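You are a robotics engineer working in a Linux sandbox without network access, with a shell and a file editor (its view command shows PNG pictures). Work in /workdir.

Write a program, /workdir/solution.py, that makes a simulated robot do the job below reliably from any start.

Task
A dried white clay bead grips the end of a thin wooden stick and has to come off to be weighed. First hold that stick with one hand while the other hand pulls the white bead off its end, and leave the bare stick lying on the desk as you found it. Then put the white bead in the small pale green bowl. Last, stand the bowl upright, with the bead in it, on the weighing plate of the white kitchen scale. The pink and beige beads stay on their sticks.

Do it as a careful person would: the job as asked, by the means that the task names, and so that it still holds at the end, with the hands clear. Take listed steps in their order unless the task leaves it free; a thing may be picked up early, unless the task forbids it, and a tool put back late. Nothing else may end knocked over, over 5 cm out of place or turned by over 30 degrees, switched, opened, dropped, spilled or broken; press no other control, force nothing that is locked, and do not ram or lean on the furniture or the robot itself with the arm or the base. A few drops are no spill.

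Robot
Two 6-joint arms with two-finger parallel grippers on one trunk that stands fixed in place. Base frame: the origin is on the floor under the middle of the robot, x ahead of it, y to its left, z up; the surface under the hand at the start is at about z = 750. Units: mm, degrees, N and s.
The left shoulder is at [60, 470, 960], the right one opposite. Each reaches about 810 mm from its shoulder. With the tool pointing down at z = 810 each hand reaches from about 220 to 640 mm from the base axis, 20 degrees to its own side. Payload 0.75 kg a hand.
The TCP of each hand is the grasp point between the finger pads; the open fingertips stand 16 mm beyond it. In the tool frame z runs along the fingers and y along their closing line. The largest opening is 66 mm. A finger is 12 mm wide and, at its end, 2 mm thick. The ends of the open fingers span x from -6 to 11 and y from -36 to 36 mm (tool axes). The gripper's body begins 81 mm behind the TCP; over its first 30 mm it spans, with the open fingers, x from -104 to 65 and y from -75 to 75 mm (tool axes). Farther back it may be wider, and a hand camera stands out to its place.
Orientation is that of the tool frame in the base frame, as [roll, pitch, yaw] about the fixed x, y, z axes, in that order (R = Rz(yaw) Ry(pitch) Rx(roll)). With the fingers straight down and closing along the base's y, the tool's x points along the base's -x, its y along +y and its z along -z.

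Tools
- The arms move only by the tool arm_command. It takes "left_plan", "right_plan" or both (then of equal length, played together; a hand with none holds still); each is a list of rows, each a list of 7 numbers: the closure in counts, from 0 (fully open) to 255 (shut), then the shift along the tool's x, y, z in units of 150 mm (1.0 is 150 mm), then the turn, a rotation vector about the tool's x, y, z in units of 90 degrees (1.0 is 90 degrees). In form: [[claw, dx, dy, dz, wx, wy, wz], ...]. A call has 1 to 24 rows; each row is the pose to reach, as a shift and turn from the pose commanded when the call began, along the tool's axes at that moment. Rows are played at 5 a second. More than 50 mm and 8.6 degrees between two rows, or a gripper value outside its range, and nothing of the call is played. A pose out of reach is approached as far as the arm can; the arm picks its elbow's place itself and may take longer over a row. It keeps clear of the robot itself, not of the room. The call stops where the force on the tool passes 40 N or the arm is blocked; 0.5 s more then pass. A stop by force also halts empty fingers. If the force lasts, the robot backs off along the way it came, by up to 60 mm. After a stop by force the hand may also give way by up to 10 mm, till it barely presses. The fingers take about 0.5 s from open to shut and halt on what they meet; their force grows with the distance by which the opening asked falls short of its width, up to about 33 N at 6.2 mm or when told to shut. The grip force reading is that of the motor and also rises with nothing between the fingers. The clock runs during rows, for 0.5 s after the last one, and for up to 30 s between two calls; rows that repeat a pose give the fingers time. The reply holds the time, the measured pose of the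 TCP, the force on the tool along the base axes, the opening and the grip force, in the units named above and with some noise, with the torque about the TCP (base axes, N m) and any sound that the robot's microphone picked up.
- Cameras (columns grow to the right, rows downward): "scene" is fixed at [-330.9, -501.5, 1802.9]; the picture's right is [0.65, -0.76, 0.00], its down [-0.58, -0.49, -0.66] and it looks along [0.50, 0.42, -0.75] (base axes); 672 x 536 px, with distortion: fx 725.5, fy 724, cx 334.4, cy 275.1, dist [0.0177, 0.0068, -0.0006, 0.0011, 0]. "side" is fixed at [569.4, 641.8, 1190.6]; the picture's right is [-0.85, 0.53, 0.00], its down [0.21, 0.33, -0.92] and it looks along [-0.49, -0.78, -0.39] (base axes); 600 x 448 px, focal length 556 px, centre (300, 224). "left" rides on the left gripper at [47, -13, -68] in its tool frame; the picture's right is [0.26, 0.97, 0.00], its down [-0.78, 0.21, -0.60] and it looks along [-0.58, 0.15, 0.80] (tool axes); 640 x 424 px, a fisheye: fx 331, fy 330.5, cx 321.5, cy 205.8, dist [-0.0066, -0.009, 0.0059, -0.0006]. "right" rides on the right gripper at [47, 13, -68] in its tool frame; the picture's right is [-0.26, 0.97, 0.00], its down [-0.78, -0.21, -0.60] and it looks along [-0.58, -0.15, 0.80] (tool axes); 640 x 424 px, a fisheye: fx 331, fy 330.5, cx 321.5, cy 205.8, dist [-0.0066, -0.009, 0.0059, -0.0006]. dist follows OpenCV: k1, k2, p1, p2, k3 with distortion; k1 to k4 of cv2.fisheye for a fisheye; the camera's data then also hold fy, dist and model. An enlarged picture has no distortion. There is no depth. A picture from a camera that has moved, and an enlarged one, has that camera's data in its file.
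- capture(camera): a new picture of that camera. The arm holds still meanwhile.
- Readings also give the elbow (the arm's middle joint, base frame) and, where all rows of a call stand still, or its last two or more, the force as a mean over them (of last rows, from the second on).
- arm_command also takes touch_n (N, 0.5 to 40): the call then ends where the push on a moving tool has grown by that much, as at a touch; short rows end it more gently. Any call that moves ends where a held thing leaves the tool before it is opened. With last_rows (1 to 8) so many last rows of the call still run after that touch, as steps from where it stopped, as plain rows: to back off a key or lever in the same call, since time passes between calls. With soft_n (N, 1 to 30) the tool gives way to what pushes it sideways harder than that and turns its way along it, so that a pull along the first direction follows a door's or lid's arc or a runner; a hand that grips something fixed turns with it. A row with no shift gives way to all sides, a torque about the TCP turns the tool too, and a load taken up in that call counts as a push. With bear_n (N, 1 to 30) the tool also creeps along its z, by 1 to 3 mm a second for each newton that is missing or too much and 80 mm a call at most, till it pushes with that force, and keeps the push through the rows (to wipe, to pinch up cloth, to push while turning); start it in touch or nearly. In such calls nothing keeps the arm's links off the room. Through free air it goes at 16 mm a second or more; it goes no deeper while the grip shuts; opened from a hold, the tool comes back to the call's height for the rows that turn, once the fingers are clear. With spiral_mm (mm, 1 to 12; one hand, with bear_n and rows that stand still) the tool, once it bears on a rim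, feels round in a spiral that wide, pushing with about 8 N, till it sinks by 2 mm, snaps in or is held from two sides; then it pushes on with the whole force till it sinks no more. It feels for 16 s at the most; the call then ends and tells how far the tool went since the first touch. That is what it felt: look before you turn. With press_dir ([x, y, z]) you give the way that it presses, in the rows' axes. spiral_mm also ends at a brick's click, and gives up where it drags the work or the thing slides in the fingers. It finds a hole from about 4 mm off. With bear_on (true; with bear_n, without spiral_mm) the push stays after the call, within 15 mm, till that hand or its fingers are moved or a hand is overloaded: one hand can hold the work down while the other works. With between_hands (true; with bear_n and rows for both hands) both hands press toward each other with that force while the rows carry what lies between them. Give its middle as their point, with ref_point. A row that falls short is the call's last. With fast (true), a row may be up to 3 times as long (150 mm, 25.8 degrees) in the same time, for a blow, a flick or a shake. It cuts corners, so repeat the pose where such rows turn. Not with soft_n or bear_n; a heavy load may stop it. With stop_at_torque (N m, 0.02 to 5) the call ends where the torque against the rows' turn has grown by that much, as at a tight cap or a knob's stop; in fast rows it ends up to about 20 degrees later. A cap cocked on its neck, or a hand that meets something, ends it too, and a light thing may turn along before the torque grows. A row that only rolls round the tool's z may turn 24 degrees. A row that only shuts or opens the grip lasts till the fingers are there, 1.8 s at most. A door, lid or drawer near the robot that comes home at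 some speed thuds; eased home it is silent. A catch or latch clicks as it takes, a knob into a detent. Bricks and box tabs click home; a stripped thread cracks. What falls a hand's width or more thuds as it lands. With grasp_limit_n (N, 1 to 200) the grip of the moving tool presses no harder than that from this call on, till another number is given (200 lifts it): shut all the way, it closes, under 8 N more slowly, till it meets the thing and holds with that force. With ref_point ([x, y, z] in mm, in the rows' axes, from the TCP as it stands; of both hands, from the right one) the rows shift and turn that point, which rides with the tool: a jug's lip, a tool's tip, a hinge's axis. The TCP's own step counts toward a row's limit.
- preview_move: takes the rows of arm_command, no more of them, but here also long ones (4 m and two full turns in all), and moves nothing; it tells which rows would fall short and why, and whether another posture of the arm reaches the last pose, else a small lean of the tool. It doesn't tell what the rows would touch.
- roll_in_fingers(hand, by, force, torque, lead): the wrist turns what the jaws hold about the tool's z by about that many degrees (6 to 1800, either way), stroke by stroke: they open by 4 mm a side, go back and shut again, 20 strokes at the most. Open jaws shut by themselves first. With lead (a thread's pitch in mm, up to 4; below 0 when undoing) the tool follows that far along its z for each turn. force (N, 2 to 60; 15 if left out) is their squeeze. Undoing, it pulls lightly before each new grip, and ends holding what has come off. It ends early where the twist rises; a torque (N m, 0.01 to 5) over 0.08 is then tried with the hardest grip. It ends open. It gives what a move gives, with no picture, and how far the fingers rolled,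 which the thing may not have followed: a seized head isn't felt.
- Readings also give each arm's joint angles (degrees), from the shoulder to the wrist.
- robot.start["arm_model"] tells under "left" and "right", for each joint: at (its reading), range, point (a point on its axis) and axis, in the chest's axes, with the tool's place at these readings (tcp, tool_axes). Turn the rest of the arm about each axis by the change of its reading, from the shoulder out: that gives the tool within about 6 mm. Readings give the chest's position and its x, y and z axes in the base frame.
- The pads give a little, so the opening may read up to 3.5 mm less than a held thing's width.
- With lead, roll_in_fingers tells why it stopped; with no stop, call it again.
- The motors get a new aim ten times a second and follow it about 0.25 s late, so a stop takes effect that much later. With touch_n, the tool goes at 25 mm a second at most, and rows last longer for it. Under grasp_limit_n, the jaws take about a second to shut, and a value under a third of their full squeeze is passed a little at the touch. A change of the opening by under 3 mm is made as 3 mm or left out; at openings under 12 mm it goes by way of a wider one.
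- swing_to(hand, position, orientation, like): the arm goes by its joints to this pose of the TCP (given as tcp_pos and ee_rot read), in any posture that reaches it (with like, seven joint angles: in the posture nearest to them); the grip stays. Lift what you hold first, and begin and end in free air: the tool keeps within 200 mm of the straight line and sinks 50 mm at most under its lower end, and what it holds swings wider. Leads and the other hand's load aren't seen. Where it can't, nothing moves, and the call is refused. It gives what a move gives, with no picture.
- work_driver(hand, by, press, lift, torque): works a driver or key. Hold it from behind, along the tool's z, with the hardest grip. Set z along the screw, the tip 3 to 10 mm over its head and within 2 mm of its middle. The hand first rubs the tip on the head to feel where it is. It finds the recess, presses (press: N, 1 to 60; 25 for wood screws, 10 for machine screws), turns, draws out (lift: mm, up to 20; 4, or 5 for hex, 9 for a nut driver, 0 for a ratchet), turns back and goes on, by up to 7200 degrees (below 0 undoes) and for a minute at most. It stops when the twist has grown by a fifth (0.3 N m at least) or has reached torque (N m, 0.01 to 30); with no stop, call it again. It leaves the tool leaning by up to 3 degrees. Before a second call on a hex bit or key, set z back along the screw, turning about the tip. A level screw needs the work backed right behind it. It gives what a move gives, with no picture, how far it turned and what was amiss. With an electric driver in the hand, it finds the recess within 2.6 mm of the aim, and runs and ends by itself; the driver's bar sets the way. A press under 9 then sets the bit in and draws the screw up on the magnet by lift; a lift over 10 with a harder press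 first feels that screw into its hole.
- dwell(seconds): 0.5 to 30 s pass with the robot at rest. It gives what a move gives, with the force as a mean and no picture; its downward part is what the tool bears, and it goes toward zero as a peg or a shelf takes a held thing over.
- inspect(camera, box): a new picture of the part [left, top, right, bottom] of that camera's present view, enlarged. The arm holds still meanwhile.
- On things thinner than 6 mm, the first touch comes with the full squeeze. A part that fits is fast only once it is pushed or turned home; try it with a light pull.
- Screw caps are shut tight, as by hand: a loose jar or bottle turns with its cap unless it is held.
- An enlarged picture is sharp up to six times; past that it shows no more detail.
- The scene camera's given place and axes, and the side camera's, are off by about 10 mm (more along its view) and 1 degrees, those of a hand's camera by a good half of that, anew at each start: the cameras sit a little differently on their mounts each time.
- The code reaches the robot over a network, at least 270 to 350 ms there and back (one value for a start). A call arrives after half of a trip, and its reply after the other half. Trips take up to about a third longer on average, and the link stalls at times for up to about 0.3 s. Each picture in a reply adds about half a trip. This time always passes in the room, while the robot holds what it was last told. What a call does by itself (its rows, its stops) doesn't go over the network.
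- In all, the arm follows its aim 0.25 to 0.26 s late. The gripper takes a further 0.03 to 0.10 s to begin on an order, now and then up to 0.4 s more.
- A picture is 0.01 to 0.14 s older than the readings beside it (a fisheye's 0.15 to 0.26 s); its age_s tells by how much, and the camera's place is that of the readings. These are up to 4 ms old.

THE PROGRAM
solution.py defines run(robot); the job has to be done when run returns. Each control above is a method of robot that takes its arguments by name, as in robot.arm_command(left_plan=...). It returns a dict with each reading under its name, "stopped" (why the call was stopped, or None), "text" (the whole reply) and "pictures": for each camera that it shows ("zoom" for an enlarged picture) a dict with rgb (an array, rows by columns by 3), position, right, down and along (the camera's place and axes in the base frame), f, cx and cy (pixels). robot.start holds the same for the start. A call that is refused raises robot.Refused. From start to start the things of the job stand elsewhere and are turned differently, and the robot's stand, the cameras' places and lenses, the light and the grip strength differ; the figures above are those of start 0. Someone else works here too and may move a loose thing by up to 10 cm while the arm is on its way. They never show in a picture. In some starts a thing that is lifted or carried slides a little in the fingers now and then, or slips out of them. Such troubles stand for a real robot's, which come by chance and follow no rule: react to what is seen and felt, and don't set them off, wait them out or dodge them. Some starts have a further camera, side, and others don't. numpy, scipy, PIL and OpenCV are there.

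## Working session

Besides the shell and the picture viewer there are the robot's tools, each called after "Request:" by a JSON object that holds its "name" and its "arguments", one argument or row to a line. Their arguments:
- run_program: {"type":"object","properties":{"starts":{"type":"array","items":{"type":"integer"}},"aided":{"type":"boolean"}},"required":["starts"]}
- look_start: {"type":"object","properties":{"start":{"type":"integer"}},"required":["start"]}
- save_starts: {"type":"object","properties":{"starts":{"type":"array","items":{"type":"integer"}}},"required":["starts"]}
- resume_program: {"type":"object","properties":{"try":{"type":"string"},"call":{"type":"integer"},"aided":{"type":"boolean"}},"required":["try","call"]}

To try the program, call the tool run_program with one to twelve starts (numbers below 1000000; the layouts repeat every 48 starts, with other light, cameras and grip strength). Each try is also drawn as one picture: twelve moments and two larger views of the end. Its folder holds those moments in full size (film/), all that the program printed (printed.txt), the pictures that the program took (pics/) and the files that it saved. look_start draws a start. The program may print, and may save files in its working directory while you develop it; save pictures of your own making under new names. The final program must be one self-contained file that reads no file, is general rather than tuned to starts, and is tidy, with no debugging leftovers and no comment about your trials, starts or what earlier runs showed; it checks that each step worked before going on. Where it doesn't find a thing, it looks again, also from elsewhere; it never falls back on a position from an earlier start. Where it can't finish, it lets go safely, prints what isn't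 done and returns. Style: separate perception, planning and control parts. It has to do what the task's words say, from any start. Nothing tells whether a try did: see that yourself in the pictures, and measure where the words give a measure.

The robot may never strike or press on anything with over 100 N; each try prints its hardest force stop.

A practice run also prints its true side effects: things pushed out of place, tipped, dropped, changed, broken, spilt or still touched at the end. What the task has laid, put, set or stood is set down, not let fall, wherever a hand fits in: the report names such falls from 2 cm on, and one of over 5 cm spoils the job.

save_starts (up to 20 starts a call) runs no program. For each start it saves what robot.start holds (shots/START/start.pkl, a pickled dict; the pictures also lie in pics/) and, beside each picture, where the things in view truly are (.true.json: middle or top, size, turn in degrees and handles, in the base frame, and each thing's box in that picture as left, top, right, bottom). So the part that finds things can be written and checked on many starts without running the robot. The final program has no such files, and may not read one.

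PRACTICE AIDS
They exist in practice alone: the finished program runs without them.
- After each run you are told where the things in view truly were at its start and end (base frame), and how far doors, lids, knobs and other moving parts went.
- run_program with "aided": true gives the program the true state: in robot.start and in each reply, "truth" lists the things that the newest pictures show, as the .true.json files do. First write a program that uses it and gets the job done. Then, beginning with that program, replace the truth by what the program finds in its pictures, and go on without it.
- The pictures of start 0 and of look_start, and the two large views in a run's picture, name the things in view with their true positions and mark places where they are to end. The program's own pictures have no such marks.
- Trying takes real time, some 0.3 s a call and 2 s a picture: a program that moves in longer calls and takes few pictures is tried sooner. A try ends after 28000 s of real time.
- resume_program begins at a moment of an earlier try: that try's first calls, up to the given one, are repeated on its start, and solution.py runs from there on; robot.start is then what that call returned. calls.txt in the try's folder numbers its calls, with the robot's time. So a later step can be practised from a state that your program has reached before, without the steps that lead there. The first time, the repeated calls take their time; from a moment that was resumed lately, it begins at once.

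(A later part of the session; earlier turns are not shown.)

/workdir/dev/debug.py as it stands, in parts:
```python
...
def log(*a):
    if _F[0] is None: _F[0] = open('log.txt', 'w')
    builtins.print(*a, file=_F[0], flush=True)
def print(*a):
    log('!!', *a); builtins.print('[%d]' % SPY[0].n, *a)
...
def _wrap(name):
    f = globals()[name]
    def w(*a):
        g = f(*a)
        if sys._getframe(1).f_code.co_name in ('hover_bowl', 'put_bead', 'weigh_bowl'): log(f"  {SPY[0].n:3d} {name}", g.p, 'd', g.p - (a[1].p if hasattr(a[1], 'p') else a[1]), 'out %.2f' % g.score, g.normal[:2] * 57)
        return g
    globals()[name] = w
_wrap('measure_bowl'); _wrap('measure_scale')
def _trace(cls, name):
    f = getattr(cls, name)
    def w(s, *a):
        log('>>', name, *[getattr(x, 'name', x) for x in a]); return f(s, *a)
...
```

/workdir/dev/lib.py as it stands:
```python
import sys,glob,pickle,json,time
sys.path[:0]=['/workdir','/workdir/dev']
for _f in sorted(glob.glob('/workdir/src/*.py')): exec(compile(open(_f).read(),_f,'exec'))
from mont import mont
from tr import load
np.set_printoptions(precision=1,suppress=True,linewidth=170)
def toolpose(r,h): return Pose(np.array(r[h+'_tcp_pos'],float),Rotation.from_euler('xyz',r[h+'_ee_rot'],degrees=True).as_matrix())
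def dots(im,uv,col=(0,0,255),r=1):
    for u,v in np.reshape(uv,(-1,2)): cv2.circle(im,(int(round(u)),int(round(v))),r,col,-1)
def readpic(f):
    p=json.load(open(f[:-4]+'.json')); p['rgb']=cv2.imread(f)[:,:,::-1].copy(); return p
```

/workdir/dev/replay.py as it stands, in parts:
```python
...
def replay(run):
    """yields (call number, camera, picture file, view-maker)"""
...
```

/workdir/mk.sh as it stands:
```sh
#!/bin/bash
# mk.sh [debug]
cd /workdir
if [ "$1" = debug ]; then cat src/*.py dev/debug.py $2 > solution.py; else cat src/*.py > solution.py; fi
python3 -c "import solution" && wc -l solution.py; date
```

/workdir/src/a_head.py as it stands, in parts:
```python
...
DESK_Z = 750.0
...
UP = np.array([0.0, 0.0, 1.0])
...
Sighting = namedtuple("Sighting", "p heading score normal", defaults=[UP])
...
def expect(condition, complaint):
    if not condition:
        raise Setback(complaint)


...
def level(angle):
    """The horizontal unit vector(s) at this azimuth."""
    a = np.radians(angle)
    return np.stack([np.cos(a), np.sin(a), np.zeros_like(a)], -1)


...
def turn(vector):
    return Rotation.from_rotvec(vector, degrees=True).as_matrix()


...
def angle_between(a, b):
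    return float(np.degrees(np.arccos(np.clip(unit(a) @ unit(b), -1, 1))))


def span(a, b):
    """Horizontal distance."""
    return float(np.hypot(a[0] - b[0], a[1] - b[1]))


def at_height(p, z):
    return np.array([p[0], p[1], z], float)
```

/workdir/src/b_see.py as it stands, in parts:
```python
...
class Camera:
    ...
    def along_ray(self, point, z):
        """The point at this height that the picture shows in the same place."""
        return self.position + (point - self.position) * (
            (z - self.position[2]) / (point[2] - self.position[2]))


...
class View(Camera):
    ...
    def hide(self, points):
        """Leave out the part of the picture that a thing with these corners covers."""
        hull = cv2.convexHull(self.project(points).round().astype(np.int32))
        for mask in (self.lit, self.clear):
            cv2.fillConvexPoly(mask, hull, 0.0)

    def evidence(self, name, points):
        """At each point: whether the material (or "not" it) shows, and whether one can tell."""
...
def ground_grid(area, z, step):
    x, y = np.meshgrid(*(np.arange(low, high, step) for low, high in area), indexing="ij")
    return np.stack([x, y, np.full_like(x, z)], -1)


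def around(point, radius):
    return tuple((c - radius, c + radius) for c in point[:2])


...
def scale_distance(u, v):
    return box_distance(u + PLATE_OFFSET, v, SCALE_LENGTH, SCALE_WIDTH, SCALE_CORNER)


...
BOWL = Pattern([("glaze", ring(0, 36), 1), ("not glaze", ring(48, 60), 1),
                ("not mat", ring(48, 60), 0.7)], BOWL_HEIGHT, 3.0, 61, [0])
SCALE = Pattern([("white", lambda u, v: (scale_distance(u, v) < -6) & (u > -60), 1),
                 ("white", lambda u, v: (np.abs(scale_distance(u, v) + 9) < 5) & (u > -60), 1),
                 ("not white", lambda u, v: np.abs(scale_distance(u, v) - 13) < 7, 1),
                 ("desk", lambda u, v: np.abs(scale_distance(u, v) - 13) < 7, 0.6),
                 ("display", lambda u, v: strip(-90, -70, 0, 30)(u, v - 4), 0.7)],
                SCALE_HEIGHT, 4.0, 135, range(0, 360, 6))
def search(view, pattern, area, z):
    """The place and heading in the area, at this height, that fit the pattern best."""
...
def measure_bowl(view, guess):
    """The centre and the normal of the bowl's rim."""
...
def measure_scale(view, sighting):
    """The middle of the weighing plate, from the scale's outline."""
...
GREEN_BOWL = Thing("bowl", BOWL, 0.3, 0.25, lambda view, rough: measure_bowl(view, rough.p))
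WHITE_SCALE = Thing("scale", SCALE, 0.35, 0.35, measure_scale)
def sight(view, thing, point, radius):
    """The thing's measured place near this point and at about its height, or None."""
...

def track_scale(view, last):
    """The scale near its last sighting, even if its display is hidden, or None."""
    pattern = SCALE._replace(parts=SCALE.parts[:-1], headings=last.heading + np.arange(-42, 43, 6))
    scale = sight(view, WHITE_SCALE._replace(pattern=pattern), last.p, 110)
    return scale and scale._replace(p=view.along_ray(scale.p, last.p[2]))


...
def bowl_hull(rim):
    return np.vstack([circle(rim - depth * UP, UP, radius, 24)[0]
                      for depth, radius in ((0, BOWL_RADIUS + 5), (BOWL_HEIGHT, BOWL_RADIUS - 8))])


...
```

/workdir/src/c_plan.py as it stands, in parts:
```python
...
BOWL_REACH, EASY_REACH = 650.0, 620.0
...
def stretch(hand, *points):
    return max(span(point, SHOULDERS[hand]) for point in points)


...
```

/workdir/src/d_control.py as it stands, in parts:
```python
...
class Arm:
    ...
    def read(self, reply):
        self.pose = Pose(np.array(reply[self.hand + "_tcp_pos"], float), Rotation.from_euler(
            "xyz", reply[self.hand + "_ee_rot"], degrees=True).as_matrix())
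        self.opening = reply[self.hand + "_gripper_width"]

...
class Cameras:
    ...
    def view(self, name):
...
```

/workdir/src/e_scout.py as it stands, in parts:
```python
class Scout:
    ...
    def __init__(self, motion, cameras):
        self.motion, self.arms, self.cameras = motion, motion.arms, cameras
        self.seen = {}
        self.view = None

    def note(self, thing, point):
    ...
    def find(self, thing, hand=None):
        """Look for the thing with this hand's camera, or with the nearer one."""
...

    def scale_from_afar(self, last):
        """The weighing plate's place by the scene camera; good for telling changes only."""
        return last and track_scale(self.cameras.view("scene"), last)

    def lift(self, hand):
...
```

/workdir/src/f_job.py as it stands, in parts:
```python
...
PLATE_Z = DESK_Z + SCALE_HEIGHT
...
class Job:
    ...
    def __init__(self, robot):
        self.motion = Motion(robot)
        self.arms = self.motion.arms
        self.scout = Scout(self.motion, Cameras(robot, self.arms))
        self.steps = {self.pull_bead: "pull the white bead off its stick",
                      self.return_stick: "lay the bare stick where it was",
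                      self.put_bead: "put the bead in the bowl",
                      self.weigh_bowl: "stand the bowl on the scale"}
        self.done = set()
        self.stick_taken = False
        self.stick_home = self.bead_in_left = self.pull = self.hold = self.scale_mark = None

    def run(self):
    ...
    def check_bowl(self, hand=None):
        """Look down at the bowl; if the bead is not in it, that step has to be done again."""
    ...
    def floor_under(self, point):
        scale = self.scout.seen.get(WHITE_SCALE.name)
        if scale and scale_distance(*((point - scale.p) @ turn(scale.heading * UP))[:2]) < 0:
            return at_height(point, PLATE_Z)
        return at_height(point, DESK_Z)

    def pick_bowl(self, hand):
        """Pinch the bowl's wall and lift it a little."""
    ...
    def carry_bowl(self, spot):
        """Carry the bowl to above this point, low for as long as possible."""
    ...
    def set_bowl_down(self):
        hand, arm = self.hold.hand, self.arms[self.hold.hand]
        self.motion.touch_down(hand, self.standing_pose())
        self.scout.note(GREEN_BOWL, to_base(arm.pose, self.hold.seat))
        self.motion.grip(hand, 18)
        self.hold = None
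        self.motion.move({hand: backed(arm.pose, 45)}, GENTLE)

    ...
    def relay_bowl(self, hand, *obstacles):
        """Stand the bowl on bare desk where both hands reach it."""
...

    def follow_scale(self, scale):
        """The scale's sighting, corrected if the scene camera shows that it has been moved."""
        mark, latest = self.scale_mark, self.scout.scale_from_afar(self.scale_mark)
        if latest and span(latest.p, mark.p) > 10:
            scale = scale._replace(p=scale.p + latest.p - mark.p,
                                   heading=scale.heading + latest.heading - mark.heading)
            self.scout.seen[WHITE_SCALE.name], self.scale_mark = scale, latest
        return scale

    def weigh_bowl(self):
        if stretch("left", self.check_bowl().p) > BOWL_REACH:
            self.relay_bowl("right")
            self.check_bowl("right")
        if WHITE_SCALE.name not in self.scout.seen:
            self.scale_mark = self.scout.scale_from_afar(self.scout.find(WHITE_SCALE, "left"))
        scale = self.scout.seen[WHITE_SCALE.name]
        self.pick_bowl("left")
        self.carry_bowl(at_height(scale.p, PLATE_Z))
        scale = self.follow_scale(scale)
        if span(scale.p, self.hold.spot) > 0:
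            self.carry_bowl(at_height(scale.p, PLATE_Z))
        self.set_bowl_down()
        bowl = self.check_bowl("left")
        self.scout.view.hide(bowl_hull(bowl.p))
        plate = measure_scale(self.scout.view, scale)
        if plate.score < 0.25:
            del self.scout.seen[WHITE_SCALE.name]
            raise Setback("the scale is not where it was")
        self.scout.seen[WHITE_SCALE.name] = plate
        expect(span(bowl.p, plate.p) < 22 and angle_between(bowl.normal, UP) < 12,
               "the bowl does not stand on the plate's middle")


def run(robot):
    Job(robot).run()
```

View /tmp/m.png

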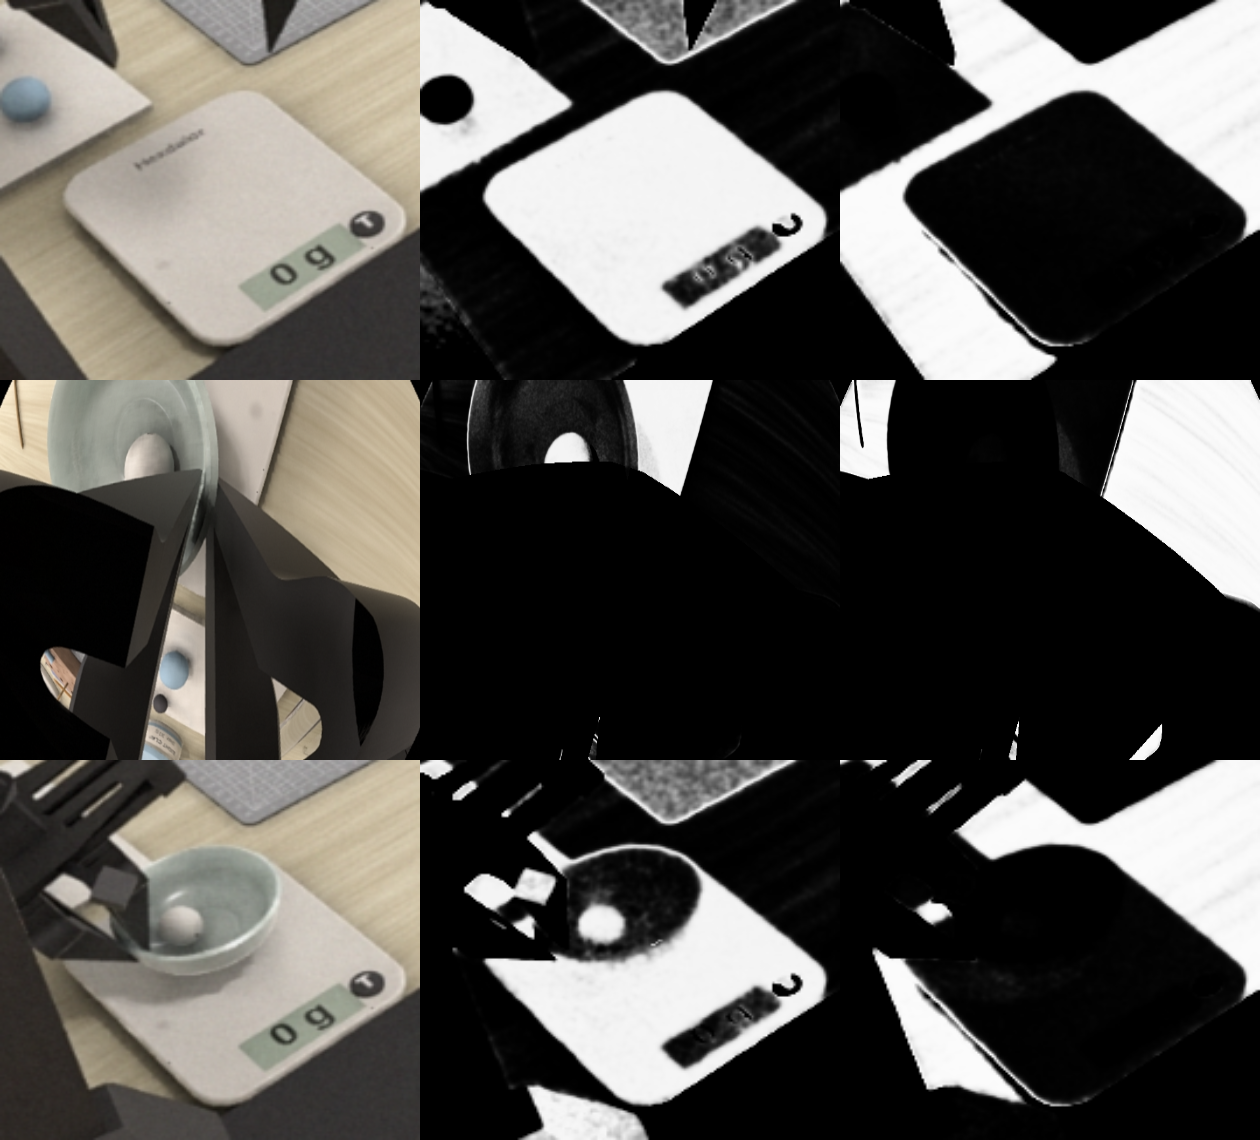

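```bash
cd /workdir; python3 - <<'E'
import re
def sub(f,a,b):
    s=open(f).read(); assert s.count(a)==1,(f,a,s.count(a)); open(f,'w').write(s.replace(a,b))
sub('src/b_see.py','''def track_scale(view, last):
    """The scale near its last sighting, even if its display is hidden, or None."""
    pattern = SCALE._replace(parts=SCALE.parts[:-1], headings=last.heading + np.arange(-42, 43, 6))
    scale = sight(view, WHITE_SCALE._replace(pattern=pattern), last.p, 110)
    return scale and scale._replace(p=view.along_ray(scale.p, last.p[2]))
''','''def match_scale(view, known):
    """Where another camera shows a scale that is already known, or None."""
    pattern = SCALE._replace(parts=SCALE.parts[:-1], headings=[known.heading])
    return sight(view, WHITE_SCALE._replace(pattern=pattern), known.p, 80)


def off_scale(scale, points):
    """How far these points are outside the scale's outline, seen from above."""
    u, v, _ = np.moveaxis((points - scale.p) @ turn(scale.heading * UP), -1, 0)
    return scale_distance(u, v)


def vacated(view, scale):
    """What part of the place where the scale was sighted now shows the desk."""
    grid = ground_grid(around(scale.p, 120), scale.p[2], 4.0)
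    return float((view.evidence("desk", grid[off_scale(scale, grid) < -4])[0] > 0.7).mean())
''')
sub('src/e_scout.py','''    def scale_from_afar(self, last):
        """The weighing plate's place by the scene camera; good for telling changes only."""
        return last and track_scale(self.cameras.view("scene"), last)
''','''    def find_scale(self):
        """Find the scale with the left hand's camera, and mark its place in the scene camera."""
        scale = self.find(WHITE_SCALE, "left")
        self.scale_mark = match_scale(self.cameras.view("scene"), scale)
        return scale

    def scale_stayed(self):
        return not self.scale_mark or vacated(self.cameras.view("scene"), self.scale_mark) < 0.06
''')
sub('src/e_scout.py','''        self.view = None
''','''        self.view = self.scale_mark = None
''')
s=open('src/f_job.py').read()
a=s.index('    def follow_scale'); b=s.index('def run(robot)')
s=s[:a]+'''    def weigh_bowl(self):
        if stretch("left", self.check_bowl().p) > BOWL_REACH:
            self.relay_bowl("right")
            self.check_bowl("right")
        scale = self.scout.find_scale()
        self.pick_bowl("left")
        self.carry_bowl(at_height(scale.p, PLATE_Z))
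        expect(self.scout.scale_stayed(), "the scale was moved")
        self.set_bowl_down()
        bowl = self.check_bowl("left")
        self.scout.view.hide(bowl_hull(bowl.p))
        plate = measure_scale(self.scout.view, scale)
        expect(plate.score > 0.25, "the scale is not where it was")
        expect(span(bowl.p, plate.p) < 22 and angle_between(bowl.normal, UP) < 12,
               "the bowl does not stand on the plate's middle")


'''+s[b:]
open('src/f_job.py','w').write(s)
sub('src/f_job.py','''        if scale and scale_distance(*((point - scale.p) @ turn(scale.heading * UP))[:2]) < 0:
            return at_height(point, PLATE_Z)
        return at_height(point, DESK_Z)
''','''        return at_height(point, PLATE_Z if scale and off_scale(scale, point) < 0 else DESK_Z)
''')
sub('src/f_job.py',''' = self.hold = self.scale_mark = None''',''' = self.hold = None''')
E
cat > /tmp/t4.py <<'E'
exec(open('/workdir/dev/replay.py').read())
import re
from multiprocessing import Pool
def one(run):
    txt=open(run+'/log.txt').read()
    m=re.findall(r'(\d+) (?:see|MISS) scale \[(.*?)\] h (\S+)',txt)
    first=Sighting(np.array(m[0][1].split(),float),float(m[0][2]),1); ns=[int(x[0]) for x in m]
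    out=[run]
    for n,cam,f,v,pic,arms in replay(run):
        if n==ns[1]:
            mark=match_scale(v,first); out.append('mark %s out %.2f vac %.3f'%(mark.p,mark.score,vacated(v,mark)))
        if n==ns[2]:
            out.append('%.3f'%vacated(v,mark)+' shifted 30: '+' '.join('%.2f'%vacated(v,mark._replace(p=mark.p+30*level(float(a)))) for a in range(0,360,90)))
        if cam=='left' and n>ns[2]:
            b=sight(v,GREEN_BOWL,first.p+[0,0,33],120); v.hide(bowl_hull(b.p)); r=search(v,SCALE,around(first.p,120),768.)
            out.append('with bowl: %s h%.0f %.2f'%(r.p,r.heading,r.score))
    return ' | '.join(out)
with Pool(2) as p:
    for o in p.map(one,sorted(glob.glob('runs/010*'))): print(o)
E
python3 /tmp/t4.py
```

```text
multiprocessing.pool.RemoteTraceback: 
"""
Traceback (most recent call last):
  File "/tmp/t4.py", line 15, in one
    b=sight(v,GREEN_BOWL,first.p+[0,0,33],120); v.hide(bowl_hull(b.p)); r=search(v,SCALE,around(first.p,120),768.)
                                                                 ^^^
AttributeError: 'NoneType' object has no attribute 'p'
"""

The above exception was the direct cause of the following exception:

Traceback (most recent call last):
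  File "/tmp/t4.py", line 19, in <module>
    for o in p.map(one,sorted(glob.glob('runs/010*'))): print(o)
             ~~~~~^^^^^^^^^^^^^^^^^^^^^^^^^^^^^^^^^^^^
AttributeError: 'NoneType' object has no attribute 'p'
```

```bash
cd /workdir; python3 - <<'E'
s=open('/tmp/t4.py').read()
s=s.replace("b=sight(v,GREEN_BOWL,first.p+[0,0,33],120); v.hide","r=search(v,BOWL,around(first.p,120),801.); b=measure_bowl(v,r.p); out.append('bowl fit %.2f out %.2f %s'%(r.score,b.score,b.p)); v.hide")
open('/tmp/t4.py','w').write(s)
E
python3 /tmp/t4.py; grep -h -B3 measure_scale runs/010*/log.txt | grep "see bowl"
```

```text
runs/010_start1 | mark [328.1 267.3 782.9] out 0.97 vac 0.000 | 0.000 shifted 30: 0.16 0.17 0.16 0.16 | bowl fit 0.70 out 0.54 [326.9 229.9 803.7] | with bowl: [325.1 235.1 768. ] h0 0.55
runs/010_start12 | mark [332.1 311.6 771.2] out 0.80 vac 0.000 | 0.000 shifted 30: 0.09 0.16 0.11 0.13 | bowl fit 0.72 out 0.77 [337.7 300.1 801.4] | with bowl: [331.6 297.1 768. ] h0 0.52
runs/010_start2 | mark [336.  189.7 786.5] out 0.83 vac 0.000 | 0.000 shifted 30: 0.13 0.03 0.08 0.22 | bowl fit 0.72 out 0.72 [311.1 207.5 800.8] | with bowl: [321.6 202.5 768. ] h6 0.53
runs/010_start39 | mark [331.3 273.6 761.3] out 0.79 vac 0.000 | 0.000 shifted 30: 0.05 0.14 0.18 0.22 | bowl fit 0.74 out 0.66 [340.5 307.1 800. ] | with bowl: [328.5 305.  768. ] h0 0.58
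runs/010_start6 | mark [328.5 250.9 760.6] out 0.94 vac 0.000 | 0.000 shifted 30: 0.11 0.14 0.14 0.24 | bowl fit 0.72 out 0.61 [334.4 268.2 795.8] | with bowl: [323.  264.8 768. ] h354 0.55
runs/010_start7 | mark [322.7 199.7 768.7] out 0.86 vac 0.000 | 0.000 shifted 30: 0.15 0.05 0.08 0.22 | bowl fit 0.73 out 0.62 [335.9 219.2 798.1] | with bowl: [328.3 209.8 768. ] h0 0.54
runs/010_start8 | mark [331.6 277.1 763.8] out 0.70 vac 0.000 | 0.000 shifted 30: 0.04 0.14 0.00 0.23 | bowl fit 0.23 out 0.19 [292.6 284.7 803. ] | with bowl: [296.4 291.5 768. ] h60 0.01 | bowl fit 0.62 out 0.61 [285.9 310.5 798.4] | with bowl: [320.4 303.5 768. ] h0 0.56
runs/010_start9 | mark [470.5 180.1 756.3] out 0.77 vac 0.000 | 0.000 shifted 30: 0.17 0.12 0.16 0.15 | bowl fit 0.71 out 0.76 [480.  204.3 799.2] | with bowl: [472.6 202.9 768. ] h0 0.55
  102 see bowl [326.9 229.9 803.7] h 0.0 fit 0.70 out 0.54 [0.2 2.3] 
  125 see bowl [337.6 300.1 801.4] h 0.0 fit 0.72 out 0.74 [-0.5  0.4] 
  142 see bowl [311.2 207.4 800.6] h 0.0 fit 0.72 out 0.71 [1.9 2. ] 
   97 see bowl [340.6 307.  799.8] h 0.0 fit 0.74 out 0.66 [-0.5  0.9] 
  118 see bowl [334.4 268.2 795.6] h 0.0 fit 0.71 out 0.60 [ 0.4 -2.1] 
  119 see bowl [336.  219.1 797.8] h 0.0 fit 0.73 out 0.61 [ 0.1 -0.8] 
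  123 see bowl [285.9 310.5 798.3] h 0.0 fit 0.62 out 0.61 [ 1.3 -1.8] 
  118 see bowl [480.  204.3 799.2] h 0.0 fit 0.71 out 0.74 [ 0.6 -0. ] 
```

```bash
cd /workdir; python3 - <<'E'
def sub(f,a,b):
    s=open(f).read(); assert s.count(a)==1,(f,a,s.count(a)); open(f,'w').write(s.replace(a,b))
sub('src/f_job.py','''        plate = measure_scale(self.scout.view, scale)
        expect(plate.score > 0.25, "the scale is not where it was")
''','''        plate = sight(self.scout.view, WHITE_SCALE, scale.p, 60)
        expect(plate, "the scale is not where it was")
''')
sub('dev/debug.py','''_wrap('measure_bowl'); _wrap('measure_scale')''','''_wrap('measure_bowl')
_vac = vacated
def vacated(*a):
    r = _vac(*a); log('  vacated %.3f' % r); return r''')
E
./mk.sh debug
```

```text
1419 solution.py
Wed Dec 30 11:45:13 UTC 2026
```

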